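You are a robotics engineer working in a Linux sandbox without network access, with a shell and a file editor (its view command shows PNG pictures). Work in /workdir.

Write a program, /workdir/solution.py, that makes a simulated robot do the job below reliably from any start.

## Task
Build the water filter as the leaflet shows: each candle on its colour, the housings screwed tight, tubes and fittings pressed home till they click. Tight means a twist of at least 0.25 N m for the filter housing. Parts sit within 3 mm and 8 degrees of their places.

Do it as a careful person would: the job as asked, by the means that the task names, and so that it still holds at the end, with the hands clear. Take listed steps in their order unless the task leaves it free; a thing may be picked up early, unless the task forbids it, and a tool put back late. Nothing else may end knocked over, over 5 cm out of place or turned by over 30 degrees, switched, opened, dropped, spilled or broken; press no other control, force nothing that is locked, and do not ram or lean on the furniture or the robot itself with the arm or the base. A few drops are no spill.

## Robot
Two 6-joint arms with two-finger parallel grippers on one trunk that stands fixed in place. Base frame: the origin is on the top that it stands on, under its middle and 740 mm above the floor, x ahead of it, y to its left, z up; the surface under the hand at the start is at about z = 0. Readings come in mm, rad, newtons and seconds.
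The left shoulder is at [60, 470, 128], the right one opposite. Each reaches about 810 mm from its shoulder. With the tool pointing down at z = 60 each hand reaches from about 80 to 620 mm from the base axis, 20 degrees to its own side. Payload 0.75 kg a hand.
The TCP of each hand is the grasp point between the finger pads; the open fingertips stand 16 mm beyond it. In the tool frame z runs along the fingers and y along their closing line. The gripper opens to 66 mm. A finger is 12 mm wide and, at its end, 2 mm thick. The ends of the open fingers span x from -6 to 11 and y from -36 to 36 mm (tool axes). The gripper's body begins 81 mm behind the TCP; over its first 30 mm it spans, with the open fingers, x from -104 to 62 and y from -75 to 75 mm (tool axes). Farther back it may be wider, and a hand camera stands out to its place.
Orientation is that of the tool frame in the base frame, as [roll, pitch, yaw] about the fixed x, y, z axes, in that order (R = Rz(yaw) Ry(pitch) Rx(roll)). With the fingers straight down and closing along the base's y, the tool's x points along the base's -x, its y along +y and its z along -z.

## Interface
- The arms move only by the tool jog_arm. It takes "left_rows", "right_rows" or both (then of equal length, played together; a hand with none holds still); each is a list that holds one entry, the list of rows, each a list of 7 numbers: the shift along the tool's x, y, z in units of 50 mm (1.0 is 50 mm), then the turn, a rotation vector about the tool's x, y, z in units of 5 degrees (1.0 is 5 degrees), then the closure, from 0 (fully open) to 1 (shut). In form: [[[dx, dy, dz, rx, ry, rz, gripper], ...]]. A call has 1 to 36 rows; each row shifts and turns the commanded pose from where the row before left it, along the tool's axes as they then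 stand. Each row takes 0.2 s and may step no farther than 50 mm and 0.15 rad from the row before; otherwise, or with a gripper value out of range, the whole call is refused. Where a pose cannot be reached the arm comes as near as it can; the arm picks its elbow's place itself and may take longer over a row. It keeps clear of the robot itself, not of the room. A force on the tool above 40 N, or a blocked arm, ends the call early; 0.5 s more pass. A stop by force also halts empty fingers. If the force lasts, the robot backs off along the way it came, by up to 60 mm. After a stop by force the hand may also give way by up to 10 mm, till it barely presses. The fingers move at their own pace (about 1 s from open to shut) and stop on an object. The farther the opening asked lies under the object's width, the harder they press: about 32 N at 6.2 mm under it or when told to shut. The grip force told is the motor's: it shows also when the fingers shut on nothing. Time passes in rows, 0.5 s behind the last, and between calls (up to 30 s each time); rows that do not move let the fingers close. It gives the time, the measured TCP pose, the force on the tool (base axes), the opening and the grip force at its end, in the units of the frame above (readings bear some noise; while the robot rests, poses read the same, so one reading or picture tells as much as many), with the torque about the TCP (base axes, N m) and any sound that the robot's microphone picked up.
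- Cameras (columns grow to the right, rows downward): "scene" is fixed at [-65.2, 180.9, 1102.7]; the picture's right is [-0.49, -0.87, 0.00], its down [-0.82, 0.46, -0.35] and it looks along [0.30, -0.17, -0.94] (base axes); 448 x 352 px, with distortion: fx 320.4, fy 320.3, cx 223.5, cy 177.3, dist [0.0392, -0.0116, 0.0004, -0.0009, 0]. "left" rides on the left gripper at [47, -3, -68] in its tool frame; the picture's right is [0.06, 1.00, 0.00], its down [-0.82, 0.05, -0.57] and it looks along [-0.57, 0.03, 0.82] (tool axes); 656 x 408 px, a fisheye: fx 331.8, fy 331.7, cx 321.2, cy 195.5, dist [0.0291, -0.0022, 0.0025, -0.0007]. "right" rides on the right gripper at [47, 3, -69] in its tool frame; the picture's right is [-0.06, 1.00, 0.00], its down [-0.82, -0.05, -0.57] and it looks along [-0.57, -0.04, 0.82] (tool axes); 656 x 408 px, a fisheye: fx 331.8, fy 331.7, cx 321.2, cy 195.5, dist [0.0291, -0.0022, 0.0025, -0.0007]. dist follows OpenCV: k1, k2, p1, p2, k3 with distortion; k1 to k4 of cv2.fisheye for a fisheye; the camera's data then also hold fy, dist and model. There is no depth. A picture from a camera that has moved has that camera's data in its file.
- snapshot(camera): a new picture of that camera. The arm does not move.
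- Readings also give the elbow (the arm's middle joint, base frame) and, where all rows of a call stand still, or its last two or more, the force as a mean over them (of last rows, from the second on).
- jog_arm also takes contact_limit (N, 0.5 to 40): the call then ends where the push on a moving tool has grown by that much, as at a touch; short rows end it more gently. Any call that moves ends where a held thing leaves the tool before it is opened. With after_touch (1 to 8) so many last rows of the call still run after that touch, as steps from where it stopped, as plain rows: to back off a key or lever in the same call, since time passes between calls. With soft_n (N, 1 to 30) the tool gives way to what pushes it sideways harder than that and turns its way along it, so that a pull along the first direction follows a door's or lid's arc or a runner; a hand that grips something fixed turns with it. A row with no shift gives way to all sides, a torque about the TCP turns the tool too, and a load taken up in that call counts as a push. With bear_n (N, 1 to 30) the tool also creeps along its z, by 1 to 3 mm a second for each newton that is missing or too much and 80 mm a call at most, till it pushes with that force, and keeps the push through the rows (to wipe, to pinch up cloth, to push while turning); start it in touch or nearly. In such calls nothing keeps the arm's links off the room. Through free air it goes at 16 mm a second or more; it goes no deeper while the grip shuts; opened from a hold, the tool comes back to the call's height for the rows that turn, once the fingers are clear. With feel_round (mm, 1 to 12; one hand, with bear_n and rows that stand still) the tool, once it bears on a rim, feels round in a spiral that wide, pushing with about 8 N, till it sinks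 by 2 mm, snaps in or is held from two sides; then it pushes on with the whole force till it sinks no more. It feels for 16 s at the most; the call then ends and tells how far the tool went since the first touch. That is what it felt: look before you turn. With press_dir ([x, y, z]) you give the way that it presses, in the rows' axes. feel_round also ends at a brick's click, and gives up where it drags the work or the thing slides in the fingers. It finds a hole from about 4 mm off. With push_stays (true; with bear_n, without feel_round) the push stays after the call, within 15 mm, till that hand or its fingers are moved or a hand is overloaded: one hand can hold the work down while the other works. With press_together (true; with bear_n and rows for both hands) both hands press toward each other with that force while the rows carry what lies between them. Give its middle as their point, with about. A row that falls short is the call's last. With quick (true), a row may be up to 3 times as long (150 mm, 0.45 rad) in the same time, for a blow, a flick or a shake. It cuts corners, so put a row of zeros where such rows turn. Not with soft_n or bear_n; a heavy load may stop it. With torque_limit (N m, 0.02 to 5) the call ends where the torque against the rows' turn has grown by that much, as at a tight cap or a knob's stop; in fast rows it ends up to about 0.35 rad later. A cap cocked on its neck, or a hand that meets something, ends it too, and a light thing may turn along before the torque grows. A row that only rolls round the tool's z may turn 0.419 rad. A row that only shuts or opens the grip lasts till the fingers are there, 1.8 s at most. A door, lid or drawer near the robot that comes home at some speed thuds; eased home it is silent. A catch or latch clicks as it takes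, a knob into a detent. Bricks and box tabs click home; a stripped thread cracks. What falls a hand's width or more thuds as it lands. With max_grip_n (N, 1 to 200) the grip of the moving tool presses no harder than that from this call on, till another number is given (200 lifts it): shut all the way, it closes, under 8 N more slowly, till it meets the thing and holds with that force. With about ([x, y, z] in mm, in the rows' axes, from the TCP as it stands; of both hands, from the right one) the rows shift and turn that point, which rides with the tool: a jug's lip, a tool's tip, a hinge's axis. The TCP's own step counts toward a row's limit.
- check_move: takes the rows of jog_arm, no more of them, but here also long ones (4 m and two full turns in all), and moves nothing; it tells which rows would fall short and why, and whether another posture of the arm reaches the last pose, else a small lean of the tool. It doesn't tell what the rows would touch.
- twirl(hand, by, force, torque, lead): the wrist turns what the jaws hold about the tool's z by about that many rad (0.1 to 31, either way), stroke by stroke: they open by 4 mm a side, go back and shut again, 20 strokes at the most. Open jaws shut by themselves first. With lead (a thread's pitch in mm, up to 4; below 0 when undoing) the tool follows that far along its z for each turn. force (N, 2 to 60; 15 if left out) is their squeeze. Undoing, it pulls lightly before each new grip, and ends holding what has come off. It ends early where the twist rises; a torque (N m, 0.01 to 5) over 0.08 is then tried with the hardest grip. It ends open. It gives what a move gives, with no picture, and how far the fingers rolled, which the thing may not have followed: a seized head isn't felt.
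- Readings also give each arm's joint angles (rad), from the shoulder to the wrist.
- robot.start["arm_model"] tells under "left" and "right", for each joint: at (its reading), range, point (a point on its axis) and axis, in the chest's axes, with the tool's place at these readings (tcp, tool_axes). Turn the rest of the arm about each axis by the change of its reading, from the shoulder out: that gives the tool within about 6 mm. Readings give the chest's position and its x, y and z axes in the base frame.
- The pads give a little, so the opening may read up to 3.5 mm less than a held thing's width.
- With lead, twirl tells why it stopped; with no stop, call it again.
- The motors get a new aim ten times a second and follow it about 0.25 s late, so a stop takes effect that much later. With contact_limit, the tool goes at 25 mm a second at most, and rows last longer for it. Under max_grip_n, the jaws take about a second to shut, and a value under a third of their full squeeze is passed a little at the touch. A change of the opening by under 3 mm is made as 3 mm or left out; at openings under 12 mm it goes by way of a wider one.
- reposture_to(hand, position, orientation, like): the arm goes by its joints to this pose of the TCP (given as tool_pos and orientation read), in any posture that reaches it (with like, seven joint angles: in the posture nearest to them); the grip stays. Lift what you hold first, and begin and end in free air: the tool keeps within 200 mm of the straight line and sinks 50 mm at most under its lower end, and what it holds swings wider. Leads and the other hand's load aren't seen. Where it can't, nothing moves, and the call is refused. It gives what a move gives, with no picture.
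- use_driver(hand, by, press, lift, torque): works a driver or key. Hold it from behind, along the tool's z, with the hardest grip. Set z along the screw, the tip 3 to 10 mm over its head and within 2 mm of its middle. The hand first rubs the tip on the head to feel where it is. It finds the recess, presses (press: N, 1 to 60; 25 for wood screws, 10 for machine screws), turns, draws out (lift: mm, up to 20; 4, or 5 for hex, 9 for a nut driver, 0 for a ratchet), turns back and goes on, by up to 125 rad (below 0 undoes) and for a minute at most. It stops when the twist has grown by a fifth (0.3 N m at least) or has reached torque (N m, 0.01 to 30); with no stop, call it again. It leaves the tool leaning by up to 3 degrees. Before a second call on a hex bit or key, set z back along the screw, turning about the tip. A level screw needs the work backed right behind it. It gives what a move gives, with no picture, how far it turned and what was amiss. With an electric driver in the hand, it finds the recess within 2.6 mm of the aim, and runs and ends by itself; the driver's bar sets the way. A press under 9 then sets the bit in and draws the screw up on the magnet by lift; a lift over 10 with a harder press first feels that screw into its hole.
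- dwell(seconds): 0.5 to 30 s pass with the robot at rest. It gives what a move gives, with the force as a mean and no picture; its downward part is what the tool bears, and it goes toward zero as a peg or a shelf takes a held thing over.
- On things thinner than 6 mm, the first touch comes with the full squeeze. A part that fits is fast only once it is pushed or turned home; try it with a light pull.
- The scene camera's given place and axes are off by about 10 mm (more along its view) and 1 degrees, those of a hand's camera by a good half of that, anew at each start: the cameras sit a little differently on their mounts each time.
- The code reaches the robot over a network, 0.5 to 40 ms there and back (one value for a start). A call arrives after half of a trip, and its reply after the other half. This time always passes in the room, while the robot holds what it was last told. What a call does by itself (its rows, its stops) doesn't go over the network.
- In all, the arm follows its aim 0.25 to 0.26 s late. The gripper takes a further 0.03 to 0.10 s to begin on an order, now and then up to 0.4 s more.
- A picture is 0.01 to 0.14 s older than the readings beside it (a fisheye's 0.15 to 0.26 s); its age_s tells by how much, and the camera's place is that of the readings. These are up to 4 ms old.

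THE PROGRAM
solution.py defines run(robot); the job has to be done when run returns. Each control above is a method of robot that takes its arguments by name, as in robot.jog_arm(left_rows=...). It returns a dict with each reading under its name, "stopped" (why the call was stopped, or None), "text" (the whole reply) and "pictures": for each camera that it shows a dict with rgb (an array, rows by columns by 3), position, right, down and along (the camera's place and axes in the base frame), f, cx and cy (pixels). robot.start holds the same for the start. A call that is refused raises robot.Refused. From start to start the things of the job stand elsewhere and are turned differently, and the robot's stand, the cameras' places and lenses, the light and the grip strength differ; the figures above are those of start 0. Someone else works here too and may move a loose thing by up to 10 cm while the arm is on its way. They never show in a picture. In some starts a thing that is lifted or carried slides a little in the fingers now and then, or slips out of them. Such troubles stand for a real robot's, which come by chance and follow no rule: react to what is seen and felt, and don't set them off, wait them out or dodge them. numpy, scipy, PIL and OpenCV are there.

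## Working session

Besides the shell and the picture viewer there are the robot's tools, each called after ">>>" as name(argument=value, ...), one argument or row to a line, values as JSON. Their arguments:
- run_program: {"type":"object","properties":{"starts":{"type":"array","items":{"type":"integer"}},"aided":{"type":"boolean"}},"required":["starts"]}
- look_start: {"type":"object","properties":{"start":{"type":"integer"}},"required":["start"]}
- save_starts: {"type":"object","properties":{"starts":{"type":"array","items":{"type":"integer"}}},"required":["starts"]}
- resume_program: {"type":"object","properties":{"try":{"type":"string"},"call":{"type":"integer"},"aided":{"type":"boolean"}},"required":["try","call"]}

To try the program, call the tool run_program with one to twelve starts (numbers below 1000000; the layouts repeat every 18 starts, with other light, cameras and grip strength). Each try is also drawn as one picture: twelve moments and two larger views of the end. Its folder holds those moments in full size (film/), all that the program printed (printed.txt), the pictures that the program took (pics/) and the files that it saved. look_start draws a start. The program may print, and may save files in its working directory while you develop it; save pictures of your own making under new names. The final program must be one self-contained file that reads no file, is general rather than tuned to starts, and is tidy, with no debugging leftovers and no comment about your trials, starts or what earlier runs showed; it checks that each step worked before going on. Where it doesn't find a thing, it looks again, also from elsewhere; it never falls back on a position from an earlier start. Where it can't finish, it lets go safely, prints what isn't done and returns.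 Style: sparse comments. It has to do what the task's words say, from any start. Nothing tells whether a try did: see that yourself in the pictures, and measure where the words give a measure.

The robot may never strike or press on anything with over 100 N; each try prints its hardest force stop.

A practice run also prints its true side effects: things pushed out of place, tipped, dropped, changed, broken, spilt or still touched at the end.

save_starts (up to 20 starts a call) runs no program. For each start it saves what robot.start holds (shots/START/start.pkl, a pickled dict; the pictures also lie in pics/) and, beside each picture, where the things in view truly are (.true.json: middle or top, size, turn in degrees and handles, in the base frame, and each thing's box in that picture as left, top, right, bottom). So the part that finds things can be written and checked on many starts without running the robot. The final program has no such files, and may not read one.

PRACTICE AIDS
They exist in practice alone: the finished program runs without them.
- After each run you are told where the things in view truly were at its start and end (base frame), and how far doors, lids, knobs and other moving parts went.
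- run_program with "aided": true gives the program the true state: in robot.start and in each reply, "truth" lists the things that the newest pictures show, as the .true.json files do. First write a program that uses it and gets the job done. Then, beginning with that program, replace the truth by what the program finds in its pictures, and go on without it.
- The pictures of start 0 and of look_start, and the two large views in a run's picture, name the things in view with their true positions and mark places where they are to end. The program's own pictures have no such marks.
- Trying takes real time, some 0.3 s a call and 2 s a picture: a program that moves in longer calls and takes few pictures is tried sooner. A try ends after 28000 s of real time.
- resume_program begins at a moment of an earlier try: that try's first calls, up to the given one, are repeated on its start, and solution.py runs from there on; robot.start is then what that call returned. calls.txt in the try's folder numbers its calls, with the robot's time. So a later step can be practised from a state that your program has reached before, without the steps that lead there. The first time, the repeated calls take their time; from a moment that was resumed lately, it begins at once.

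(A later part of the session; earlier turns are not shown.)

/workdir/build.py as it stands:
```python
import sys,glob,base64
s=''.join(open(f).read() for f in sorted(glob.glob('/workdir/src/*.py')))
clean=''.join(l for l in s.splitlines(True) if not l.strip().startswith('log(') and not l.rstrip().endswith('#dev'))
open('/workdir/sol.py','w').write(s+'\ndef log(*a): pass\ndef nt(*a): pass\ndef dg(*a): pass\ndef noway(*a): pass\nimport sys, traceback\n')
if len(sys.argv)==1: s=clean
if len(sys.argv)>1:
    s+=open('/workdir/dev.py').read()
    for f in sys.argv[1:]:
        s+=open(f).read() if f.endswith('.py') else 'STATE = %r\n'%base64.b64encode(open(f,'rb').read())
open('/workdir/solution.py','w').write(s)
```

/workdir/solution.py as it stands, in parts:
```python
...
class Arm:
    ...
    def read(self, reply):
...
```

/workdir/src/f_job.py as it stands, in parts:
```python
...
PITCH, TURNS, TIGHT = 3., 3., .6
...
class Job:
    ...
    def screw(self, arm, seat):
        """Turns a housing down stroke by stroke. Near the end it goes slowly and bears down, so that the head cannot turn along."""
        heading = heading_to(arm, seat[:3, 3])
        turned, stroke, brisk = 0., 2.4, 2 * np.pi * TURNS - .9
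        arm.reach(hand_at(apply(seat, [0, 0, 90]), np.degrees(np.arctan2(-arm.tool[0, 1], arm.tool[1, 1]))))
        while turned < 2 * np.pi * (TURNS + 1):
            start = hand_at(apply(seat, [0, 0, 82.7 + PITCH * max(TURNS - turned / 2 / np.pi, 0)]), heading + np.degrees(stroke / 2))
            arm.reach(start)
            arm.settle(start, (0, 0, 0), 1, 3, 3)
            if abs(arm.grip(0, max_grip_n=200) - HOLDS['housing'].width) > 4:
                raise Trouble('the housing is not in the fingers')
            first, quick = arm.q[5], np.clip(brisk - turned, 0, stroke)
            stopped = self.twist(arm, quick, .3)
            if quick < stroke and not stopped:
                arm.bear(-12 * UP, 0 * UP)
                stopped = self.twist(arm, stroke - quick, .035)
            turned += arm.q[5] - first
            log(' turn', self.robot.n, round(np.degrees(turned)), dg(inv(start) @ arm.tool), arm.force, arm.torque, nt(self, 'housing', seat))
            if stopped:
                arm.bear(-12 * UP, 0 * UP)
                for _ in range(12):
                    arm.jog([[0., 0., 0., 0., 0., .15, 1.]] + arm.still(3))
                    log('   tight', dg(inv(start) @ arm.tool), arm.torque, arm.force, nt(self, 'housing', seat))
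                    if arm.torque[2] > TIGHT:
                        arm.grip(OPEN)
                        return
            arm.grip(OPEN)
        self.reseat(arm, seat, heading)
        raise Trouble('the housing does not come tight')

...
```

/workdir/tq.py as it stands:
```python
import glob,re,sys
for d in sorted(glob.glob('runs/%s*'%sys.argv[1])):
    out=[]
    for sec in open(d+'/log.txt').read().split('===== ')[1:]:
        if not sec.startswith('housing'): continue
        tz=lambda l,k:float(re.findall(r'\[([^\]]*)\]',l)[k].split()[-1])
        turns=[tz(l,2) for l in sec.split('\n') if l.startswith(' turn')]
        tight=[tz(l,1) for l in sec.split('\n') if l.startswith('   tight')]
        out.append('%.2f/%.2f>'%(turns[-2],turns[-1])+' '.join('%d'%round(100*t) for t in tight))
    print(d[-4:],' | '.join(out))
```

```bash
cd /workdir && for s in 1022 1098 1142 1070 1067; do echo == $s; grep -E "tight" runs/056_start$s/log.txt | sed -E 's/ +/ /g; s/z\[34.0, 134.0\] tilt 0//' | cut -c1-150 | head -18; done; python3 tq.py 055; grep -n "TIGHT\b" src/*.py; grep -n "'housing':" src/*.py | cut -c1-220; grep -n "def bear" -A22 src/c_arm.py
```

```text
== 1022
 tight [ -3.25 1.18 -0.13 -0.76 0.22 125.99] [0.1 0.01 0.15] [-5.7 -8.6 5.4] TRUE [311.0, -83.0]  yaw -75.0
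 tight [ -3.24 1.19 -0.12 -0.7 0.21 126.22] [-0.04 0.16 0.36] [-5.4 -8.6 4.9] TRUE [311.0, -83.0]  yaw -75.0
 tight [ -3.24 1.18 -0.13 -0.75 0.18 126.57] [-0.31 0.1 0.38] [-1.5 -2.3 7.8] TRUE [311.0, -83.0]  yaw -76.0
 tight [ -3.2 1. 0.03 -0.45 0.19 127.56] [-0.22 0.23 0.49] [ 1.7 0.5 10.7] TRUE [311.0, -83.0]  yaw -76.0
 tight [ -3.13 0.92 -0.07 -0.41 0.07 128.31] [-0.42 0.17 0.56] [ 0. -2.7 7.7] TRUE [311.0, -83.0]  yaw -76.0
 tight [ -3.16 0.79 -0.05 -0.34 0.16 128.88] [-0.24 0.16 0.57] [-0.9 -3.2 7.6] TRUE [311.0, -83.0]  yaw -76.0
 tight [ -2.67 0.64 -0.25 -0.31 0.05 129.8 ] [-0.24 0.2 0.49] [ 0.1 -1.4 8.6] TRUE [311.0, -83.0]  yaw -77.0
 tight [ -2.49 0.4 -0.23 -0.21 0.07 130.61] [-0.21 0.21 0.49] [-0.5 -1.2 8.9] TRUE [311.0, -83.0]  yaw -77.0
 tight [ -2.39 0.1 -0.32 -0.1 -0.07 131.41] [-0.31 0.2 0.51] [ 0.2 -2.1 7.7] TRUE [311.0, -83.0]  yaw -77.0
 tight [ -2.33 0.02 -0.32 -0.12 -0.04 131.81] [-0.4 0.01 0.69] [-0.6 -3.3 8.4] TRUE [311.0, -83.0]  yaw -77.0
 tight [ -0.43 1.21 1.66 -0.15 0.17 127.27] [-0.11 0.06 0.24] [2.6 3.4 9.6] TRUE [314.0, -173.0]  yaw -91.0
 tight [ -0.52 1.16 1.66 -0.12 0.09 127.39] [-0.05 0.13 0.65] [4.5 2.3 8.2] TRUE [314.0, -173.0]  yaw -92.0
 tight [ -0.63 0.16 0.36 -0.58 0.52 130.13] [-0.14 0.15 0.11] [1.4 1.7 8.3] TRUE [316.0, -263.0]  yaw -98.0
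 tight [ -0.63 0.16 0.36 -0.58 0.52 130.13] [0.06 0.08 0.41] [ 0.2 -0.9 8.5] TRUE [316.0, -263.0]  yaw -98.0
 tight [ -0.63 0.18 0.38 -0.47 0.52 130.7 ] [0.28 0.08 0.71] [ 2.4 -1.7 7.7] TRUE [316.0, -263.0]  yaw -99.0
 tight way -7.7657938454327775 864
== 1098
 tight [ -0.14 -0.6 -0.16 0.29 -0.34 126.74] [-0.03 0.12 0.05] [ 4.1 5.2 10.4] TRUE [308.0, -80.0]  yaw -51.0
 tight [ -0.14 -0.61 -0.16 0.26 -0.41 126.97] [0.42 0.1 0.47] [2.2 2.1 9.3] TRUE [308.0, -80.0]  yaw -51.0
 tight [ -0.14 -0.6 -0.16 0.41 -0.39 127.55] [0.32 0.15 0.51] [3.8 3. 7.8] TRUE [308.0, -80.0]  yaw -52.0
 tight [ -0.15 -0.6 -0.06 0.57 -0.38 128.06] [0.25 0.13 0.56] [2.1 3.3 7.6] TRUE [308.0, -80.0]  yaw -52.0
 tight [ -0.52 -0.26 -0.06 0.43 -0.32 129.26] [ 0.34 -0.23 0.41] [-1.2 -3.7 6.1] TRUE [308.0, -80.0]  yaw -52.0
 tight [ -0.52 -0.26 0.04 0.42 -0.31 129.89] [0.18 0.11 0.41] [4.5 5.4 9.5] TRUE [308.0, -80.0]  yaw -52.0
 tight [ -0.52 -0.25 0.05 0.6 -0.23 130.18] [0.13 0.13 0.59] [4.3 5. 9.3] TRUE [308.0, -80.0]  yaw -52.0
 tight [ -0.58 -0.18 0.14 0.56 -0.52 130.75] [-0.26 0.01 0.63] [ 5.9 8.5 10.7] TRUE [308.0, -81.0]  yaw -53.0
 tight [ 0.54 -0. 0.46 -0.11 0.08 6.54] [-0.09 0.22 0.27] [ 1.4 1.4 10. ] TRUE [312.0, -170.0]  yaw -118.0
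 tight [ 0.45 -0.05 0.46 -0.06 0.14 6.83] [-0.11 0.29 0.4 ] [2.6 0.8 9.2] TRUE [312.0, -170.0]  yaw -118.0
 tight [ 0.54 0. 0.46 -0.13 0.18 7.46] [0.04 0.1 0.46] [ 1.1 -0.4 8.6] TRUE [312.0, -170.0]  yaw -119.0
 tight [ 0.54 0. 0.56 -0.01 0.08 8.03] [-0.19 0.08 0.51] [ 4.2 2.6 11.2] TRUE [312.0, -170.0]  yaw -119.0
 tight [0.54 0. 0.66 0.08 0.2 9.12] [-0.1 0.25 0.53] [1.9 0.1 8.2] TRUE [312.0, -170.0]  yaw -119.0
 tight [ 0.49 0.09 0.66 -0.03 0.18 9.23] [-0.01 -0.36 0.5 ] [-0.9 -2.5 5.1] TRUE [312.0, -170.0]  yaw -119.0
 tight [ 0.32 -0.01 0.66 -0.02 0.07 9.69] [-0.19 -0.11 0.61] [-0.9 -1.8 5. ] TRUE [312.0, -170.0]  yaw -119.0
 tight [ 1.55 -0.45 1.9 -0.16 0.71 127.01] [ 0.04 -0.01 0.21] [-2. -2. 7.] TRUE [316.0, -261.0]  yaw -54.0
 tight [ 1.55 -0.45 1.9 -0.16 0.71 127.12] [ 0.12 -0.04 0.41] [-2.4 -2.8 6.8] TRUE [316.0, -261.0]  yaw -54.0
 tight [ 1.55 -0.45 1.9 -0.18 0.72 127.75] [ 0.38 -0.11 0.59] [-1.8 -4. 7.3] TRUE [316.0, -261.0]  yaw -55.0
== 1142
 tight [ -0.65 -0.19 -0.96 -0.61 0.45 126.62] [0.05 0. 0.21] [-1.6 -4. 5.4] TRUE [308.0, -99.0]  yaw -80.0
 tight [ -0.65 -0.19 -0.96 -0.54 0.57 126.84] [0.07 0.15 0.6 ] [-0.6 -4.5 6.4] TRUE [308.0, -99.0]  yaw -81.0
 tight [ -0.65 -0.19 -0.96 -0.59 0.5 127.42] [0.11 0.14 0.7 ] [-1.3 -3.8 5.7] TRUE [308.0, -99.0]  yaw -81.0
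 tight [ 0.19 -0.11 0.22 0.29 0. 45.5 ] [0.03 0.08 0.29] [3. 1.3 8.4] TRUE [307.0, -189.0]  yaw -115.0
 tight [ 0.19 -0.11 0.22 0.29 0. 45.55] [0.11 0.19 0.45] [2.4 1.6 9.4] TRUE [307.0, -189.0]  yaw -116.0
 tight [ 0.14 -0.02 0.23 0.36 0.14 46.3 ] [0.03 0.29 0.6 ] [3.6 0.9 7.1] TRUE [307.0, -189.0]  yaw -116.0
 tight [ 0.36 0.21 0.33 0.33 0.19 47.16] [0.15 0.22 0.48] [2.4 0.6 7.8] TRUE [307.0, -189.0]  yaw -116.0
 tight [ 0.44 0.48 0.33 0.35 0.25 47.96] [0.11 0.07 0.43] [2.4 0.6 8.5] TRUE [307.0, -189.0]  yaw -116.0
 tight [ 0.72 0.61 0.24 0.25 0.34 48.76] [0.1 0.12 0.43] [-0.4 -2.1 8.6] TRUE [307.0, -189.0]  yaw -116.0
 tight [ 0.8 0.66 0.24 0.33 0.43 49.39] [0. 0.23 0.46] [-0.1 -1.9 8.5] TRUE [307.0, -189.0]  yaw -116.0
 tight [ 0.66 0.48 0.33 0.42 0.33 49.85] [-0.1 0.16 0.49] [ 3.6 3.4 12.9] TRUE [307.0, -189.0]  yaw -116.0
 tight [ 0.61 0.57 0.33 0.47 0.35 50.36] [-0.06 -0.02 0.65] [-0.3 -2.2 5.4] TRUE [307.0, -189.0]  yaw -117.0
 tight [-0.47 0.29 1.33 -0.57 -0.06 4.23] [0.13 0.41 0.29] [-0.1 -1.6 7.4] TRUE [305.0, -281.0]  yaw -76.0
 tight [-0.47 0.29 1.33 -0.57 -0.06 4.46] [-0.08 0.22 0.53] [-0.7 -1.9 5.4] TRUE [305.0, -281.0]  yaw -77.0
 tight [-0.49 0.3 1.32 -0.45 0.09 5.26] [-0.04 0.77 0.66] [ 1.1 -1.6 5.9] TRUE [305.0, -281.0]  yaw -77.0
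== 1070
 tight [ -0.73 0.54 -0.62 -0.21 -0.17 123.7 ] [ 0. -0.12 0.11] [-1.6 -2.2 5.7] TRUE [307.0, -102.0]  yaw -96.0
 tight [ -0.73 0.54 -0.62 -0.21 -0.17 123.81] [-0.02 -0.11 0.33] [-1. -2. 6.7] TRUE [307.0, -102.0]  yaw -96.0
 tight [ -0.73 0.54 -0.62 -0.15 -0.05 124.39] [-0.09 -0.07 0.63] [-0.4 -2.1 6.1] TRUE [307.0, -102.0]  yaw -97.0
 tight [ 0.58 -1.5 0.52 0.48 0.2 125.27] [-0.4 0.1 0.1] [-0.4 -1. 7.4] TRUE [306.0, -192.0]  yaw -58.0
 tight [ 0.58 -1.5 0.53 0.46 0.3 125.33] [-0.44 0.1 0.35] [-2.1 -3.8 7.2] TRUE [306.0, -192.0]  yaw -58.0
 tight [ 0.67 -1.67 0.52 0.56 0.22 125.96] [-0.17 0.17 0.45] [-1.3 -4.8 7.1] TRUE [306.0, -192.0]  yaw -58.0
 tight [ 0.89 -1.9 0.52 0.67 0.15 126.88] [-0.07 0.13 0.46] [-1.8 -3.1 7.9] TRUE [306.0, -192.0]  yaw -59.0
 tight [ 0.94 -1.99 0.32 0.66 0.15 127.34] [-0.23 0.2 0.41] [ 0.9 -2. 6.8] TRUE [306.0, -192.0]  yaw -59.0
 tight [ 1.17 -2.21 0.32 0.7 0.12 128.25] [0. 0.09 0.49] [ 2.1 -1.3 9.5] TRUE [306.0, -192.0]  yaw -59.0
 tight [ 1.17 -2.21 0.32 0.7 0.12 128.65] [-0.08 0.21 0.74] [ 1.7 -0.7 10.3] TRUE [306.0, -192.0]  yaw -59.0
 tight [ 0.76 -0.45 0.25 0.75 0.11 125.28] [-0.59 -0.19 0.02] [2.5 1.7 4.7] TRUE [305.0, -283.0]  yaw -88.0
 tight [ 0.76 -0.45 0.25 0.75 0.11 125.28] [-0.47 -0.17 0.29] [2.8 0.9 5.9] TRUE [305.0, -283.0]  yaw -88.0
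 tight [ 0.76 -0.45 0.25 0.8 0.07 125.51] [-0.02 0.01 0.89] [5.6 0.9 7.5] TRUE [305.0, -283.0]  yaw -89.0
== 1067
 tight [-1.88 0.25 -1.95 -0.21 -0.39 6.15] [-0.58 0.44 0.24] [ 1.7 4.1 12.8] TRUE [318.0, -61.0]  yaw -87.0
 tight [-2.02 0.27 -1.86 -0.15 -0.44 6.32] [ 0.07 -0.17 0.34] [-5.1 -9.7 7.3] TRUE [318.0, -61.0]  yaw -87.0
 tight [-1.88 0.25 -1.85 -0.27 -0.4 6.95] [ 0.36 -0.34 0.34] [ -7. -14. 2.6] TRUE [318.0, -61.0]  yaw -88.0
 tight [-1.96 0.19 -1.85 -0.26 -0.41 7.92] [ 0.31 -0.25 0.45] [ -7.6 -13.2 2.4] TRUE [318.0, -61.0]  yaw -88.0
 tight [-1.96 0.19 -1.85 -0.26 -0.41 8.38] [-0.33 0.14 0.51] [ 0. -2.3 8.9] TRUE [318.0, -61.0]  yaw -89.0
 tight [-2.4 0.12 -1.85 -0.19 -0.42 9.36] [-0.43 0.47 0.51] [ 0.8 -1.9 7.6] TRUE [318.0, -61.0]  yaw -89.0
 tight [-2.26 0.09 -1.75 -0.26 -0.31 9.64] [-0.29 0.03 0.56] [-1.5 -4.8 7.3] TRUE [318.0, -61.0]  yaw -89.0
 tight [-2.26 0.09 -1.75 -0.26 -0.32 10.27] [-0.27 0.11 0.64] [-2.2 -4.8 6.6] TRUE [318.0, -61.0]  yaw -90.0
 tight [-0. -0.02 -1.3 -0.05 0.01 27.5 ] [ 0.25 -0.49 0.21] [2.5 2. 4.5] TRUE [327.0, -150.0]  yaw 147.0
 tight [-0. -0.02 -1.4 -0.05 0.01 27.5 ] [ 0.37 -0.65 0.41] [1.3 0.4 3.7] TRUE [327.0, -150.0]  yaw 147.0
 tight [-0. -0.02 -1.4 -0.06 0.06 28.13] [ 0.36 -0.43 0.64] [2.2 0.2 3. ] TRUE [327.0, -150.0]  yaw 146.0
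 tight [-0.96 0.12 -1.07 -0.18 -0.26 3.63] [ 0.17 -0.41 0.2 ] [-2.5 -2. 6.6] TRUE [335.0, -241.0]  yaw -66.0
 tight [-0.96 0.12 -1.07 -0.18 -0.26 3.86] [ 0.18 -0.16 0.61] [-2.2 -2.6 5.5] TRUE [335.0, -241.0]  yaw -66.0
1067 0.12/-0.12>22 42 76 | -0.16/-0.39>3 37 41 46 60 59 71 -29 14 39 73 | 0.17/-0.24>-7 44 60 82
1102 0.15/-0.21>-15 36 51 61 | 0.10/-0.33>-1 45 65 | 0.12/-0.11>20 42 69
t193 0.11/-0.32>-3 21 72 | 0.12/-0.27>2 17 64 | 0.10/-0.21>9 39 64
src/f_job.py:55:PITCH, TURNS, TIGHT = 3., 3., .6
src/f_job.py:639:                    if arm.torque[2] > TIGHT:
src/b_kit.py:122:    'housing': Kind(3, housing_model, shift(), ('glass', 88, disc(27)), [(0, 0, 28, 0, 100)]),
src/b_kit.py:175:    'housing': Fallen(lying_housing_model, 'blue', 7, (0, 70, 90, 110), (0, 90)),
src/f_job.py:16:    'housing': Hold(66, 12, 53, 66, 10, ROUND, (0, 8, 16, 24), spots=((1, 0),)),
src/f_job.py:26:    'housing': [dict(low=low, yaws=ROLLED) for low in (66, 45, 24)],
src/f_job.py:47:    'housing': Socket(34, 94, aside=(-45, 0)),
src/f_job.py:681:        if part.sort == 'housing':
src/f_job.py:761:        if part.fitted and part.sort != 'housing':
src/f_job.py:771:        elif part.sort != 'housing':
src/f_job.py:788:        if part.sort == 'housing':
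164:    def bear(self, force, point):
165-        """Winds the soft joints up so that a point of the tool pushes with this force alone."""
166-        T, J = self.chain(self.q)
167-        wanted = np.r_[force + self.force, np.cross(T[:3, :3] @ point, force) + 1000 * self.torque]
168-        self.jog(self.rows(T, self.chain(self.q + J.T @ wanted / STIFFNESS)[0], 3.))
169-        self.slack = np.zeros(6)
170-
171-    def may_go(self, T):
172-        """Whether the robot lets the hand come down to T, which it may refuse beside its own plinth."""
173-        inward = (self.points[1] - T[:3, 3]) * [1, 1, 0]
174-        if np.linalg.norm(inward) > 230:
175-            return True
176-        T = pose(p=3 * unit(inward) - 2 * UP) @ T
177-        goals = [self.joints_for(goal) for goal in (shift(z=200 - T[2, 3]) @ T, T @ shift(z=-50), T)]
178-        if any(q is None for q in goals):
179-            return False
180-        poses = [self.chain(q)[0] for q in (*np.linspace(self.q, goals[0], 4), *goals[1:])]
181-        rows = [[*map(float, to_vec(inv(a) @ b) / spread(50, 5)), .4] for a, b in zip(poses, poses[1:])]
182-        return 'fall short' not in self.robot.check_move(**{self.side + '_rows': [rows]})['text']
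183-
184-    def settle(self, T, tip=(0, 0, 15), within=.5, height=1., tries=8):
185-        """Brings a point of the tool to where pose T puts it; small errors are left to the finer wrist joints."""
186-        tip = np.asarray(tip, float)
```

```bash
cd /workdir && cat ed.py && python3 - <<'E'
import re
p='/workdir/src/f_job.py'
s=open(p).read()
a="turned, stroke, brisk = 0., 2.4, 2 * np.pi * TURNS - .9"
assert s.count(a)==1
s=s.replace(a,"turned, firm, stroke, brisk = 0., 0, 2.4, 2 * np.pi * TURNS - .9")
a="""                    if arm.torque[2] > TIGHT:
"""
assert s.count(a)==1
s=s.replace(a,"""                    firm += arm.torque[2] > FIRM
                    if arm.torque[2] > TIGHT or firm > 5:
""")
a="PITCH, TURNS, TIGHT = 3., 3., .6\n"
assert s.count(a)==1
s=s.replace(a,"PITCH, TURNS = 3., 3.\nFIRM, TIGHT = .5, .6  # N m as read, which includes about 0.2 of friction in the wrist\n")
open(p,'w').write(s)
E
python3 build.py && wc solution.py && sed -n 1,330p src/f_job.py | grep -v "^\s*log(" | grep -v "#dev$"
```

```text
A,B,C,D,R,F=['/workdir/src/'+n for n in ('a_vision.py','b_kit.py','c_arm.py','d_calib.py','e_room.py','f_job.py')]
def sub(f,a,b):
    s=open(f).read(); assert s.count(a)==1,(f,s.count(a),a); open(f,'w').write(s.replace(a,b))
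def between(f,a,z,b):
    s=open(f).read(); assert s.count(a)==1,(f,s.count(a),a); i=s.index(a); j=s.index(z,i+len(a)) if z else len(s); open(f,'w').write(s[:i]+b+s[j:])
  2336  15609 120747 solution.py


# ---------------------------------------------------------------- taking parts

# How a part is held. low: height of the lowest fingertip on it; bite: from the fingertips to the middle of the contact;
# draw: the lift that frees it from its stand; leans: the best one first; spots: where the part's axis may lie in the tool.
Hold = namedtuple('Hold', 'low bite width opening draw yaws leans banks rolls spots squeeze ease',
                  defaults=((0,), (0,), ((3.75, 0),), 200, 14))
ROLLS = 0, 18, -18, 36, -36
ROLLED = [side + roll for side in (0, 180) for roll in ROLLS]
HOLDS = {
    'ring': Hold(-.4, 3, 3.6, 17, 10, (0, 15, -15, 30, -30, 180, 165, -165, 150, -150), (0, 8, -8),
                 spots=((3.75, 26.1), (3.75, -26.1)), squeeze=14, ease=3),
    'candle': Hold(50, 12, 36.5, 56, 10, ROUND, (0, 10, 20, 30, 40)),
    'bung': Hold(10.5, 4, 22.5, 38, 18, ROUND, (0, 15, -15, 25, -25, 35, -35)),
    'housing': Hold(66, 12, 53, 66, 10, ROUND, (0, 8, 16, 24), spots=((1, 0),)),
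    'tube': Hold(39, 8, 9, 28, 26, (90, -90), (0, 10, 20, 30, 40), (0, 10, -10, 20, -20)),
    'gauge': Hold(27.5, 7, 39, 56, 26, ROUND, (0, 10, 20, 30, 40)),
    'elbow': Hold(25, 8, 15, 32, 26, (90, -90), (0, 10, 20, 30, 40)),
    'knob': Hold(4, 7, 26, 42, 10, range(-180, 180, 36), (-25, -35, -15, 0, 15, 25, 35), ease=20),
    'spout': Hold(42, 8, 8, 30, 26, (-15, -5, -25), (42, 49), ease=7),
}
PLAY_IN_HAND = {'ring': spread(1, 3), 'tube': spread((1, .5, 1), (1.5, 2, 1.5)), 'spout': spread((3, .4, 3), (1, 4, 1))}
LYING = {
    'candle': [dict(low=low, opening=opening, yaws=ROLLED) for low in (50, 28, 8) for opening in (56, 44)],
    'housing': [dict(low=low, yaws=ROLLED) for low in (66, 45, 24)],
    'bung': [dict(opening=opening, yaws=ROLLED) for opening in (38, 30)],
    'knob': [dict(opening=opening, yaws=ROLLED) for opening in (42, 34)],
    'gauge': [dict(opening=opening, yaws=ROLLED) for opening in (56, 47)],
    'tube': [dict(low=24, bite=3, width=58.5, opening=66),
             *(dict(low=low, bite=3, opening=opening, rolls=rolls, spots=((3.75, 25), (3.75, -25)), ease=9)
               for low, opening, rolls in ((24, 28, (0,)), (24, 18, ROLLS), (6, 18, ROLLS)))],
    'elbow': [dict(low=26, bite=5, width=30, opening=opening, spots=((3.75, -7 * side),), yaws=(90 - 90 * side,))
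              for side in (1, -1) for opening in (48, 38)] + [dict(low=6, bite=3, width=9, opening=18, yaws=ROUND, ease=9)],
    'spout': [dict(opening=opening, yaws=ROLLED, leans=sign * np.array([52, 45, 60, 75, 90, 105, 120]), ease=14)
              for sign in (1, -1) for opening in (30, 21)],
}

# How a part goes in. level: its foot when seated; entry: how far above that it meets its socket; top: where fingertips can
# press it; turns: those at which it fits; sure: how far it has to sink to be in; aside: from where its socket shows well;
# free: how far above its seat it is let go.
Socket = namedtuple('Socket', 'level entry top clicks turns sure aside free', defaults=(None, False, ROUND, 4.5, (0, 0), 0))
SOCKETS = {
    'ring': Socket(30.8, 14, free=17),
    'candle': Socket(DISC, 12, (0, 11, 75)),
    'bung': Socket(109.8, 9, (0, 0, 18), sure=2),
    'housing': Socket(34, 94, aside=(-45, 0)),
    'tube': Socket(29, 19, (0, 0, 53.5), True, (0, 180)),
    'gauge': Socket(29, 19, (0, 0, 43), True, (0,)),
    'elbow': Socket(29, 19, (0, 0, 41), True, (0,), aside=(20, 6)),
    'knob': Socket(35.5, 11, (0, 0, 19), True),
    'spout': Socket(29, 19, None, True, (0,), aside=(7, -24)),
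}
ASKEW = {'gauge': ROUND, 'elbow': (45, -45, 135, -135), 'spout': range(-195, -20, 15)}
PITCH, TURNS = 3., 3.
FIRM, TIGHT = .5, .6  # N m as read, which includes about 0.2 of friction in the wrist

# The leaflet: each part with its place on the head.
STEPS = [(name, shift(x, y, SOCKETS[name.split()[-1]].level) @ turn('z', 180 * (name == 'spout'))) for name, x, y in [
    *((colour + ' candle' if sort == 'candle' else sort, 0, y)
      for sort in ('ring', 'candle', 'bung', 'housing') for colour, y in BOSSES.items()),
    ('tube', NEAR_ROW, -45), ('tube', NEAR_ROW, 45), ('gauge', NEAR_ROW, 120), ('elbow', 0, 147.9),
    ('spout', 0, -147.9), ('knob', NEAR_ROW, -120)]]


Way = namedtuple('Way', 'effort hold G place')


def faces_right(part, off):
    """Whether a part is turned as the leaflet shows; the dial of a gauge is read only while it stands."""
    turns, unread = SOCKETS[part.sort].turns, part.sort == 'gauge' and part.model is not None
    return turns is ROUND or not unread and any(abs(yaw_of(turn('z', yaw) @ off)) < 6 for yaw in turns)


def seats(part, place):
    """The turns in which a part may enter its socket. A fallen fitting can be stood there askew, to be turned afterwards."""
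    turns = [turn('z', yaw) for yaw in (*SOCKETS[part.sort].turns, *(ASKEW.get(part.sort, ()) if part.fallen else ()))]
    return [(0 if faces_right(part, T) else 20 + abs(yaw_of(T)) / 4, place @ T) for T in turns]


def heading_to(arm, point):
    return np.degrees(np.arctan2(*(point - arm.points[1])[1::-1]))


def grasp_pose(hold, yaw, roll, lean, bank, spot):
    slant = np.radians(min(abs(lean), 90))
    height = hold.low + hold.bite * np.cos(slant) + 5 * np.sin(slant)
    return turn('z', yaw) @ hand_at([0, -spot[1], height], roll, lean, bank) @ shift(-spot[0], 0, hold.bite - 15)


def holds_for(part):
    hold = HOLDS[part.sort]
    if part.sort == 'ring' and part.fallen:
        return [hold._replace(yaws=ROUND, leans=(0, 12, -12), banks=(0, 15, -15, 35, -35), opening=13, ease=6)]
    if part.sort == 'spout' and part.fallen and tilt_of(part.T) < 20:
        return [hold._replace(yaws=range(-30, 211, 15))]
    if not part.fallen or tilt_of(part.T) < 20:
        return [hold]
    leans = (0, *(sign * lean for sign in (1, -1) for lean in (10, 20, 30, 35, 40, 45, 50, 60, 75, 90, 105, 120, 130, 140)))
    level = hold._replace(yaws=(0, 180), leans=leans, banks=(0,))
    holds = [level._replace(**change) for change in LYING[part.sort]]
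    if tilt_of(part.T) > 160:
        low = min(hold.low, FALLEN[part.name].middle - 5)
        return [holds[0]._replace(yaws=range(-180, 180, 18), leans=(*leans, 160, -160, 180), low=low)]
    return holds + [hold] if tilt_of(part.T) < 45 else holds


def grasps(part, hold):
    """The tool's poses on a part, each with a penalty for its slant and for how much the ground shortens its bite."""
    for bank, lean, spot, roll, yaw in product(hold.banks, hold.leans, hold.spots, hold.rolls, hold.yaws):
        G, short = grasp_pose(hold, yaw, roll, lean, bank, spot), 0.
        A = part.T @ G
        if A[2, 2] > -.55:
            continue
        if part.fallen:
            tips = apply(A, list(product((-1.2, 8.7), (-hold.opening / 2, hold.opening / 2), [15])))
            short = max(max(part.lowest(part.T), 0) + .3 - tips[:, 2].min(), 0) / -A[2, 2]
        if short < hold.bite + 1:
            slant = min(((lean - hold.leans[0]) / hold.ease) ** 2, 15) + (bank / 10) ** 2 + abs(roll) / 3 + (2 * short / hold.bite) ** 2
            yield G @ shift(z=-short), slant + (30 * A[2, 1] ** 2 + 20 / (hold.opening - hold.width) if part.fallen else 0)


def shoves(room, part, way):
    """Poses from which the shut fingertips meet a part when they go this way, each with a penalty for its slant and its offset."""
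    heading, middle, body = np.degrees(np.arctan2(way[1], way[0])), part.middle(part.T)[:3, 3], np.array(part.kind.posts, float)
    for offset in (0, 8, -8, 16, -16):
        line = apply(upright(middle, heading), [(ahead, offset, 0) for ahead in range(-120, 60, 3)])
        grounds = np.maximum(room.ground[cells_under(line)], part.lowest(part.T))
        for k in range(1, len(line) - 6):
            tips = line[k:k + 6] * [1, 1, 0] + (grounds[k - 1:k + 4].max() + 3.5) * UP
            gaps = post_gaps(apply(inv(part.T), tips), body)
            if gaps[:4].min() > 0 >= gaps[4] and gaps[0] > 6:
                for yaw, lean in product(range(0, 360, 30), (0, 20, -20)):
                    yield hand_at(tips[0] - 1.5 * UP, heading + yaw, lean) @ shift(-3.75, 0, -15), (offset / 4) ** 2 + (lean / 10) ** 2


def hardships(room, arm, part, ways):
    """How hard it would be to take a fallen part from above, were it shifted in each of these ways."""
    takes = [(part.T @ G, hold.opening) for hold in holds_for(part) for G, _ in grasps(part, hold) if (part.T @ G)[2, 2] < -.9]
    takes, posts = [(A, hand_points(opening)) for A, opening in takes[::len(takes) // 12 + 1]], room.posts(part)
    for way in ways:
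        least = 900
        for A, hand in takes:
            least = min(least, cost(room, arm, [pose(p=way) @ A], hand, posts, least, True))
        yield least + np.linalg.norm(way) / 5


def plan_shove(room, arm, part, bound):
    """The best push that leaves a fallen part easier to take: the pose to begin from and the way to go; None if there is none."""
    posts, shut, ways, best = room.posts(part), hand_points(0), list(room.free_ways(part)), None
    for effort, way in sorted(zip(hardships(room, arm, part, ways), ways), key=lambda scored: scored[0])[:40]:
        way = unit(way) * min(np.linalg.norm(way) + 10, 55)
        for T, penalty in shoves(room, part, way) if effort < bound else ():
            stops = [pose(p=share * way) @ T for share in (0, .3, .6, 1)] + [T @ shift(z=-45)]
            total = effort + penalty + 3 * cost(room, arm, stops, shut, posts, (bound - effort - penalty) / 3, True)
            if total < bound:
                bound, best = total, (T, way)
    return best


class Job:
    def __init__(self, robot):
        self.robot, self.faults = robot, (Trouble, robot.Refused, ValueError, cv2.error)
        self.right, self.left = Arm(robot, 'right'), Arm(robot, 'left')
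        self.room = Room([self.right, self.left])
        self.loads = {self.right: None, self.left: None}
        self.busy = self.right

    def carry(self, arm):
        """Takes the held part over its socket. The spout stays higher till it is seen, as it can slide far in the fingers."""
        part = self.loads[arm]
        T = shift(z=SOCKETS[part.sort].entry + 18) @ self.room.head @ part.place @ inv(part.hold)
        travel(self.room, arm, raised(arm, T, T[2, 3] + 20) if part.sort == 'spout' else T, part)
        if part.sort == 'spout':
            self.see_hold(arm, arm.look())

    def park(self, arm):
        if self.loads[arm]:
            self.carry(arm)
        else:
            travel(self.room, arm, hand_at([280, np.sign(arm.points[0, 1]) * 400, 260]))

    def use(self, arm):
        if self.busy is not arm:
            self.park(self.busy)
        self.busy = arm

    def prepare(self):
        room, right, left = self.room, self.right, self.left
        left.unbend(hand_at([280, 400, 280]))
        right.unbend(hand_at([280, -400, 280]))
        left.move(hand_at([280, 400, 280]))
        room.head = calibrate(right)
        right.closure, pictures = 0., []
        for spot, yaw, lean in (((160, -200, 235), 85, -12), ((330, -60, 225), 20, 12), ((350, -280, 230), 0, 15),
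                                ((400, -420, 230), 0, 10), ((270, -400, 230), -85, 12), ((175, -343, 220), -90, 23)):
            right.move(hand_at(spot, yaw, lean), wait=1)
            pictures.append(right.look())
        right.move(hand_at([280, -400, 260]))
        room.wall = find_border(pictures[4:], -90, 450, 1000)[0]
        leaflet, length = find_border(pictures[1:4], 0, room.head[0, 3] + 70, LEAFLET + 15)
        room.leaflet = None if leaflet is None else (leaflet, max(LEAFLET - length / 2, length / 2))
        calibrate(left, room.head)
        left.closure = 0.
        for spot, yaw, lean in (((340, 200, 225), -60, 5), ((170, 180, 225), -60, 5)):
            left.move(hand_at(spot, yaw, lean), wait=1)
            pictures.append(left.look())
        left.move(hand_at([280, 400, 260]))
        for picture in pictures:
            room.update(picture)
        room.map_ground(pictures)
        for part in room.parts:
            if part.sort in TALL and part.T is None:
                with suppress(Trouble):
                    self.find(right, part)
        return True

    def plan(self, arm, part, places, to_table=False):
        """The best way to hold a part so that it can go to one of some places, each given with a penalty."""
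        room, socket, posts, starts, ways, costs, bound = self.room, SOCKETS[part.sort], self.room.posts(part), [], [], {}, 400
        for hold in holds_for(part):
            wide, narrow = hand_points(hold.opening), hand_points(min(hold.width + 10, OPEN))
            for G, effort in grasps(part, hold):
                A = part.T @ G
                if to_table or G[2, 2] < -.6 and (hold.low > socket.entry or part.sort not in IN_TRAY):
                    effort += 15 * sum(np.abs(to_vec(inv(A) @ T) / spread(8, 12)).max() < 1 for T in part.tried)
                    stops = [A, A @ shift(z=-50), part.slide @ A, shift(z=hold.draw + 15) @ part.slide @ A]
                    starts.append((effort + cost(room, arm, stops, wide, posts, bound - effort, part.fallen), hold, G, narrow))
        for effort, hold, G, hand in sorted(starts, key=lambda start: start[0]):
            for penalty, place in places:
                B = shift(z=socket.free) @ room.head @ place @ G
                key = (hold.width, *B[:3].round(2).flat)
                if effort + penalty < bound and B[2, 2] < -.6:
                    if key not in costs:
                        stops = [B, B @ shift(z=-40), shift(z=35 if to_table else socket.entry + 18) @ B]
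                        costs[key] = cost(room, arm, stops, hand, posts, bound - effort, to_table)
                    ways.append(Way(effort + penalty + costs[key], hold, G, place))
                    bound = min(bound, ways[-1].effort + 10)
        ways = {id(way.G): way for way in sorted(ways, key=lambda way: -way.effort)}.values()
        for way in sorted(ways, key=lambda way: way.effort)[:15]:
            if way.effort < bound and arm.may_go(part.T @ way.G) and arm.may_go(part.slide @ part.T @ way.G):
                return way
        return Way(np.inf, None, None, None)

    def look_at(self, arm, spot, *how, **more):
        """A picture of a spot, or none if the arm cannot get to see it."""
        arm.closure = 0.
        way = route(self.room, arm, vantage(self.room, arm, spot, *how, **more))
        if way is None:
            return []
        follow(arm, way)
        return [arm.look()]

    def search(self, arm, part):
        """Pictures of where a part or its like was last seen, then of the places round there, then of the whole table."""
        known = [other.T[:2, 3] for other in [part] + self.room.parts
                 if other.sort == part.sort and other.T is not None and not other.fitted]
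        last = known[0] if known else self.room.head[:2, 3]
        spots = sorted(product((430, 290, 150), range(-540, 200, 140)), key=lambda spot: np.linalg.norm(spot - last))
        for spot in [last + step for step in ((0, 0), (-80, 0), (80, 0), (0, 80), (0, -80))] + spots:
            yield from self.look_at(arm, spot, sought=part if part.lost else None)

    def find(self, arm, part):
        for k, picture in enumerate(self.search(arm, part)):
            if part in self.room.update(picture) or part.T is not None and part.moved and self.room.confirm(picture, part):
                return
            if part.moved and k == 2:
                break
            if k == 4:
                part.T = None
        part.lost = True
        raise Trouble('no %s stands ready' % part.name)

    def find_fallen(self, arm, part, place):
        """Seeks a part in any pose, and makes sure of it from several sides."""
        room, fallen, doubted = self.room, FALLEN[part.name], []
        for picture in self.search(arm, part):
            guesses = [found.T @ shift(z=fallen.middle) for found in room.sight_fallen(picture, part)]
            spots = [spot for spot in guesses if sum(apart(spot, other) < 25 for other in doubted) < 2]
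            if not spots:
                continue
            pictures = self.look_at(arm, spots[0][:3, 3], 200, sought=part)
            for _ in range(2):
                pictures += self.look_at(arm, spots[0][:3, 3], 180, 25, pictures, part)
            best = room.pin_down([picture] + pictures, part)
            if best.hits > max((.4 if part.sort == 'spout' else .45) * best.tried, 70) and -6 < part.lowest(best.T) < 140:
                room.map_ground([picture] + pictures, fallen.colour)
                part.lies(best.T)
                part.see_turn((pictures + [picture])[0])
                off = inv(room.head @ place) @ part.T
                play = 9 if part.sort == 'bung' and off[2, 3] < 5 else 3.5
                part.fitted = np.hypot(*off[:2, 3]) < play and off[2, 3] < 13 and tilt_of(off) < 25 and faces_right(part, off)
                part.place = place @ turn('z', yaw_of(off))
                return
            doubted.append(spots[0])
        raise Trouble('no %s is found' % part.name)

    def see_spout(self, arm, spout):
        """Only from straight above does the hook show which way it points."""
        return any(self.room.confirm(picture, spout) for picture in self.look_at(arm, apply(spout.T, [0, 20, 0]), 330, -15))

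    def spout_stands(self, arm, spout, place):
        """Whether a lost spout stands where it was let go of, where it came from, or in its socket."""
        last = spout.T
        for T in (last, spout.source, self.room.head @ place):
            spout.T = T
            if T is not None and tilt_of(T) < 15 and self.see_spout(arm, spout):
                spout.lies(spout.T)
                return True
        spout.T = last
        return False

    def track(self, arm, part, mm, degrees, needed=True):
        """Sees again where a part is that the hand is about to take."""
        sigma = spread((mm, mm, .5), (.3, .3, degrees if part.sort in ('tube', 'elbow', 'knob') else .01))
        middle = pose(p=part.T[:3, 3])
        if part.fallen:
            sigma, middle = spread((mm, mm, .3), (.3, .3, degrees / 3)), part.middle(part.T)
        model = placed(part.model or part.kind.model, inv(middle) @ part.T)
        picture = arm.look().behind(self.room.screens(part))
        found = refine(picture, model, middle, sigma, (2 * mm + 6, 10, 6, 3, 2), around(mm), .5)
        if found.hits >= max((.25 if part.fallen else .33) * found.tried, 12):
            part.T = found.T @ inv(middle) @ part.T
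            part.see_turn(picture)
        elif needed:
```

```bash
cd /workdir && sed -n 331,608p src/f_job.py | grep -v "^\s*log(" | grep -v "#dev$"
```

```text
            raise Trouble('the %s is not where it was' % part.name)

    def grasp(self, arm, part, way):
        _, hold, G, place = way
        if G is None:
            raise Trouble('the %s cannot be reached' % part.name)
        arm.closure = 1 - hold.opening / OPEN
        part.tried.append(part.T @ G)
        travel(self.room, arm, part.T @ G @ shift(z=-50))
        self.track(arm, part, 7, 8)
        arm.reach(part.T @ G @ shift(z=-28), part.T @ G @ shift(z=-8), stride=12)
        self.track(arm, part, 2, 2, len(part.tried) < 2)
        if not (part.fallen and arm.move(part.T @ G, stride=2.5, contact_limit=25)):
            arm.settle(part.T @ G, within=1.3, height=.7, tries=5)
        pads = shift(3.75, 0, 15 - hold.bite)
        off = to_vec(inv(arm.tool @ pads) @ part.T @ G @ pads)
        if np.linalg.norm(off[:3]) > 5:
            raise Trouble('the hand does not get to the %s' % part.name)
        part.hold, part.width, part.place = pads @ from_vec(off * [1, 0, 1, 0, 1, 0]) @ inv(G @ pads), hold.width, place
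        part.fitted, part.moved, part.mishaps, part.source = False, True, 0, part.slide @ part.T
        self.loads[arm], arm.heard = part, ''
        arm.grip(0, max_grip_n=hold.squeeze)
        self.check_hold(arm)
        if part.slide[:3, 3].any():
            slide, part.slide = part.slide, np.eye(4)
            arm.reach(slide @ arm.tool, stride=7)

    def take(self, arm, part, way):
        self.grasp(arm, part, way)
        arm.reach(shift(z=way.hold.draw + 15) @ arm.tool, stride=8)
        self.check_hold(arm)

    def rests(self, arm, part):
        """Places on the bare table for a part, the better the more upright it is and the easier it is taken from there."""
        room, fitter = self.room, self.right if self.loads[self.right] in (None, part) else self.left
        fitter = arm if part.sort == 'gauge' else fitter
        hand, posts, places = hand_points(min(HOLDS[part.sort].opening + 10, OPEN)), room.posts(part), []

        def efforts(arm, spot, lean):
            poses = [hand_at(spot + 20 * UP, yaw, lean) for yaw in range(0, 360, 36)]
            return np.minimum([cost(room, arm, [T, T @ shift(z=-50)], hand, posts, 200, True) for T in poses], 200)

        spots = sorted(room.bare_spots(),
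                       key=lambda bare: np.sort(efforts(fitter, bare[0], 45))[:4].mean() + min(efforts(arm, bare[0], 25)) - 3 * bare[1])
        for (rank, (spot, _)), tilt in product(enumerate(spots[:1 + part.relays]), FALLEN[part.name].rests):
            slant = 0 if tilt == 180 and part.sort == 'candle' else tilt
            idle = (slant == 180) * (200 if rank < part.relays else 40 * part.relays)
            for (k, effort), face in product(enumerate(efforts(fitter, spot, slant % 180 / 2)), (0, 180) if part.sort in FLAT else ROLLED):
                T = turn('z', 36 * k) @ turn('y', -tilt) @ turn('z', face)
                T = pose(p=spot - [*part.middle(T)[:2, 3], part.lowest(T)]) @ T
                places.append((15 + 5 * rank + slant / 3 + idle + min(effort, 40 + effort / 20), inv(room.head) @ T))
        return sorted(places, key=lambda place: place[0])

    def lay_down(self, arm, part):
        """Puts the held part on the bare table, to take it afresh."""
        room, hand = self.room, hand_points(min(part.width + 12, OPEN))

        def effort(penalty, place):
            T = room.head @ place @ inv(part.hold)
            return penalty + cost(room, arm, [T, T @ shift(z=-40), shift(z=35) @ T], hand, room.posts(part), low=True)

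        for _, place in sorted(self.rests(arm, part), key=lambda rest: effort(*rest))[:8]:
            rest = room.head @ place
            way = route(room, arm, shift(z=35) @ rest @ inv(part.hold), part)
            if way:
                break
        follow(arm, way)
        self.see_hold(arm, arm.look())
        arm.move(shift(z=12) @ rest @ inv(part.hold), rest @ inv(part.hold), stride=4, contact_limit=25)
        self.let_go(arm)
        part.fallen, part.relays, part.tried = True, part.relays + 1, part.tried[:1]
        self.recover(arm)

    def set_aside(self, part):
        arm = self.right
        self.use(arm)
        self.find(arm, part)
        way = self.plan(arm, part, [rest for rest in self.rests(arm, part) if tilt_of(rest[1]) < 1], True)
        self.take(arm, part, way)
        self.lay_down(arm, part)
        part.fallen = part.lost = part.moved = tilt_of(part.T) > 10
        part.tried, part.relays = [], 0

    def make_room(self, arm, part):
        """Frees a fallen part that is hemmed in: sets a loose neighbour aside, or else pushes it out with the shut fingertips."""
        room, points = self.room, apply(part.T, part.points(4))
        hardship = next(hardships(room, arm, part, [0 * UP]))
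        if hardship < 35 or part.shoves > 5:
            return False
        part.shoves += 1
        gaps = {other: post_gaps(points, other.posts()).min() for other in room.standing(part)
                if other.sort in TALL and not other.fitted and len(other.tried) < 2}
        if min(gaps.values(), default=np.inf) < 35:
            self.set_aside(min(gaps, key=gaps.get))
            return True
        shove = plan_shove(room, arm, part, hardship - 10 if hardship < 900 else 1000)
        if shove:
            arm.grip(0, max_grip_n=200)
            travel(room, arm, shove[0] @ shift(z=-45))
            arm.move(shove[0], stride=4, contact_limit=20)
            arm.move(pose(p=shove[1]) @ arm.tool, stride=4, contact_limit=20)
            self.recover(arm)
        return shove is not None

    def holds(self, arm):
        width = self.loads[arm].width
        return abs(arm.width - width) < min(4, .5 * width)

    def check_hold(self, arm):
        part = self.loads[arm]
        if not self.holds(arm):
            raise Trouble('the %s is not in the fingers' % part.name)
        part.T = arm.tool @ part.hold

    def see_hold(self, arm, picture):
        """Learns how the part lies in the fingers now; tells whether that could be made out."""
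        self.check_hold(arm)
        part, pads = self.loads[arm], shift(4, 0, 7)
        model = placed(part.kind.whole or part.model or part.kind.model, inv(pads) @ part.hold)
        sigma = PLAY_IN_HAND.get(part.sort, spread((1, .3, 1), (.3, 2, .5)))
        slips = [turn('y', sign * angle) for angle in (10, 22, 35, 48) for sign in (1, -1)]
        slips += [shift(x, 0, z) for x, z in ((0, 4), (4, 0), (-4, 0), (0, -4), (0, 9), (4, 5))]
        if part.sort == 'spout':
            slips += [pose(p=-way * part.hold[:3, 2]) @ turn('y', angle) for way in (7, 14, 21, 28) for angle in (0, -10, 10, -20)]
        found = refine(picture, model, arm.tool @ pads, sigma, (16, 10, 6, 3, 2), slips, .75)
        if found.hits < .6 * found.tried:
            slips += [turn(axis, angle) for axis in 'xz' for angle in (12, -12, 25, -25, 40, -40)]
            rolled = refine(picture, model, arm.tool @ pads, spread((3, 1, 3), 6), (24, 16, 10, 6, 3, 2), slips, .75)
            found = rolled if rolled.hits > 1.25 * found.hits else found
        clear = found.hits > .35 * found.tried
        if clear:
            part.hold = inv(arm.tool) @ found.T @ inv(pads) @ part.hold
        part.T = arm.tool @ part.hold
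        return clear

    def see_head(self, picture, part):
        """The head as it stands in this picture, which is truer close by than the arm's own reckoning."""
        room = self.room
        picture = picture.behind(room.screens(part) + ([] if part.sort == 'ring' else list(part.posts() + [0, 0, 1, 0, 0])))
        nudges = around(5) + around(12, 8)
        found = refine(picture, room.assembly, room.head, spread((3, 3, 1), (.15, .15, .5)), (14, 8, 5, 3, 2), nudges, .5)
        if found.tried < 30:
            return room.head
        room.head_lost = found.hits < max((.2 if part.mishaps else .35) * found.tried, 15)
        if room.head_lost:
            raise Trouble('the head is not where it was')
        if apart(found.T @ part.place, room.head @ part.place) > 2.5 and found.hits > 50:
            room.move_head(found.T)
        return found.T

    def find_head_again(self, arm):
        room = self.room
        travel(room, arm, vantage(room, arm, apply(room.head, [-30, 100 * (arm is self.left), 0]), 370), self.loads[arm])
        picture = arm.look()
        nudges = [step @ turn('z', yaw) for k in range(7) for step in around(17 * k, max(6 * k, 1)) for yaw in (0, 8, -8)]
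        found = refine(picture, room.assembly, room.head, spread((15, 15, 1), (.2, .2, 6)), (16, 8, 4, 2), nudges, .5)
        if found.hits > max(.3 * found.tried, 80):
            room.move_head(found.T)
        room.head_lost = False

    def hover(self, arm, place, height, aside=(0, 0)):
        """Holds the part over its place; returns that place as seen from there."""
        part = self.loads[arm]
        self.check_hold(arm)
        arm.reach(self.room.head @ shift(*aside, height) @ place @ inv(part.hold), stride=10)
        picture = arm.look()
        clear, T = self.see_hold(arm, picture), shift(z=SOCKETS[part.sort].free) @ self.room.head @ place @ inv(part.hold)
        spare = self.room.spare(T, hand_points(arm.width), self.room.posts(part))
        if not (clear and spare > -6 and arm.joints_for(T) is not None):
            part.lost = True
            raise Trouble('the %s sits badly in the fingers' % part.name)
        return self.see_head(picture, part) @ place

    def height(self, arm, seat):
        return (inv(seat) @ arm.tool @ self.loads[arm].hold)[2, 3]

    def is_in(self, arm, part, seat, height):
        """Whether the held part has clicked, or else looks to be in its socket below some height."""
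        if 'snap' in arm.heard:
            return True
        self.see_hold(arm, arm.look())
        off = inv(seat) @ part.T
        return off[2, 3] < height and np.hypot(*off[:2, 3]) < 6.5 and tilt_of(off) < 12

    def sink(self, arm, part, seat):
        """Lowers the held part onto its socket, and feels for the opening if it lands on the rim."""
        socket = SOCKETS[part.sort]
        entry, inside = socket.entry, socket.entry - socket.sure
        for level in (entry - 3.5, max(entry - 8, 3)):
            arm.move(seat @ shift(z=level) @ inv(part.hold), stride=3)
            if not inside < self.height(arm, seat) < level + 1.5:
                break
        for force in (9, 12) if part.sort == 'bung' else ():
            if self.height(arm, seat) > inside:
                arm.bear(-force * UP, part.hold[:3, 3])
        if self.height(arm, seat) > inside and part.sort != 'bung':
            arm.push(5, bear_n=5, feel_round=4, press_dir=[float(v) for v in -arm.tool[2, :3]])

    def enter(self, arm, part):
        """Brings the held part into its socket."""
        socket = SOCKETS[part.sort]
        self.carry(arm)
        for nudge in [np.eye(4)] * 2 + around(1.5, 3):
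            seat = self.hover(arm, part.place, socket.entry + 8, socket.aside)
            if any(socket.aside):
                arm.reach(seat @ shift(z=socket.entry + 8) @ inv(part.hold), stride=8)
            arm.settle(seat @ nudge @ shift(z=socket.entry + 2.5) @ inv(part.hold), part.hold[:3, 3], .7, 1.2)
            arm.heard = ''
            self.sink(arm, part, seat @ nudge)
            if self.is_in(arm, part, seat, socket.entry - socket.sure + .5):
                return seat
            arm.move(shift(z=socket.entry + 8 - self.height(arm, seat)) @ arm.tool, stride=5)
        raise Trouble('the %s does not go in' % part.name)

    def press(self, arm, part, seat):
        """Presses the held part straight down, ever harder, till it clicks or is home."""
        clicks = SOCKETS[part.sort].clicks
        while self.height(arm, seat) > 4:
            before = self.height(arm, seat)
            arm.move(seat @ shift(z=max(before - 7, 1.5)) @ inv(part.hold), stride=3.5)
            if self.height(arm, seat) > before - 2.5:
                break
        for force in (12, 16, 20, 24, 28, 31, 34, 36):
            arm.bear(-force * UP, part.hold[:3, 3])
            height = self.height(arm, seat)
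            home = 'snap' in arm.heard and force >= 20 if clicks else force >= 24 and height < .8
            if home or height < (-9 if part.sort == 'spout' else -3.5):
                break
        arm.bear(-2 * UP, part.hold[:3, 3])
        if clicks and not self.is_in(arm, part, seat, 8):
            raise Trouble('the %s has missed its socket' % part.name)

    def hook(self, arm, part):
        """Hooks the ring's far side over its boss and draws it snug, so that it falls home when let go."""
        grip = unit(apply(inv(part.hold), [3.75, 0, 13]) * [1, 1, 0])
        dip = pose(p=26 * grip) @ pose(rot(np.radians(8) * np.cross(grip, UP))) @ pose(p=-26 * grip)
        travel(self.room, arm, shift(z=44) @ self.room.head @ part.place @ dip @ inv(part.hold), part)
        seat = self.hover(arm, part.place @ dip, 32) @ inv(dip)
        level = DISC + 2.2 - part.place[2, 3] - apply(inv(part.hold), [(-1.2, 0, 15), (8.7, 0, 15)])[:, 2].min()
        for slack, height, within in ((3, 7, 1.), (3, 0, 1.5), (-1, 0, .6)):
            arm.settle(seat @ pose(p=(level + height) * UP - slack * grip) @ dip @ inv(part.hold), part.hold[:3, 3], within, 1., 5)
        self.check_hold(arm)

    def cover(self, arm, part):
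        """Lowers a housing over its candle onto the thread."""
        travel(self.room, arm, shift(z=112) @ self.room.head @ part.place @ inv(part.hold), part)
        seat = self.hover(arm, part.place, 106, SOCKETS['housing'].aside)
        arm.reach(seat @ shift(z=104) @ inv(part.hold), stride=15)
        arm.settle(seat @ shift(z=97) @ inv(part.hold), part.hold[:3, 3], 1.5, 3)
        arm.reach(*(seat @ shift(z=height) @ inv(part.hold) for height in (75, 45)), stride=8)
        seat = self.hover(arm, part.place, 20)
        arm.settle(seat @ shift(z=13.7) @ inv(part.hold), part.hold[:3, 3], .6, 2)
        arm.move(seat @ shift(z=5.7) @ inv(part.hold), stride=3, wait=1)
        if (inv(seat) @ arm.tool @ part.hold)[2, 3] > 12.7:
            raise Trouble('the housing does not get down to its thread')
```

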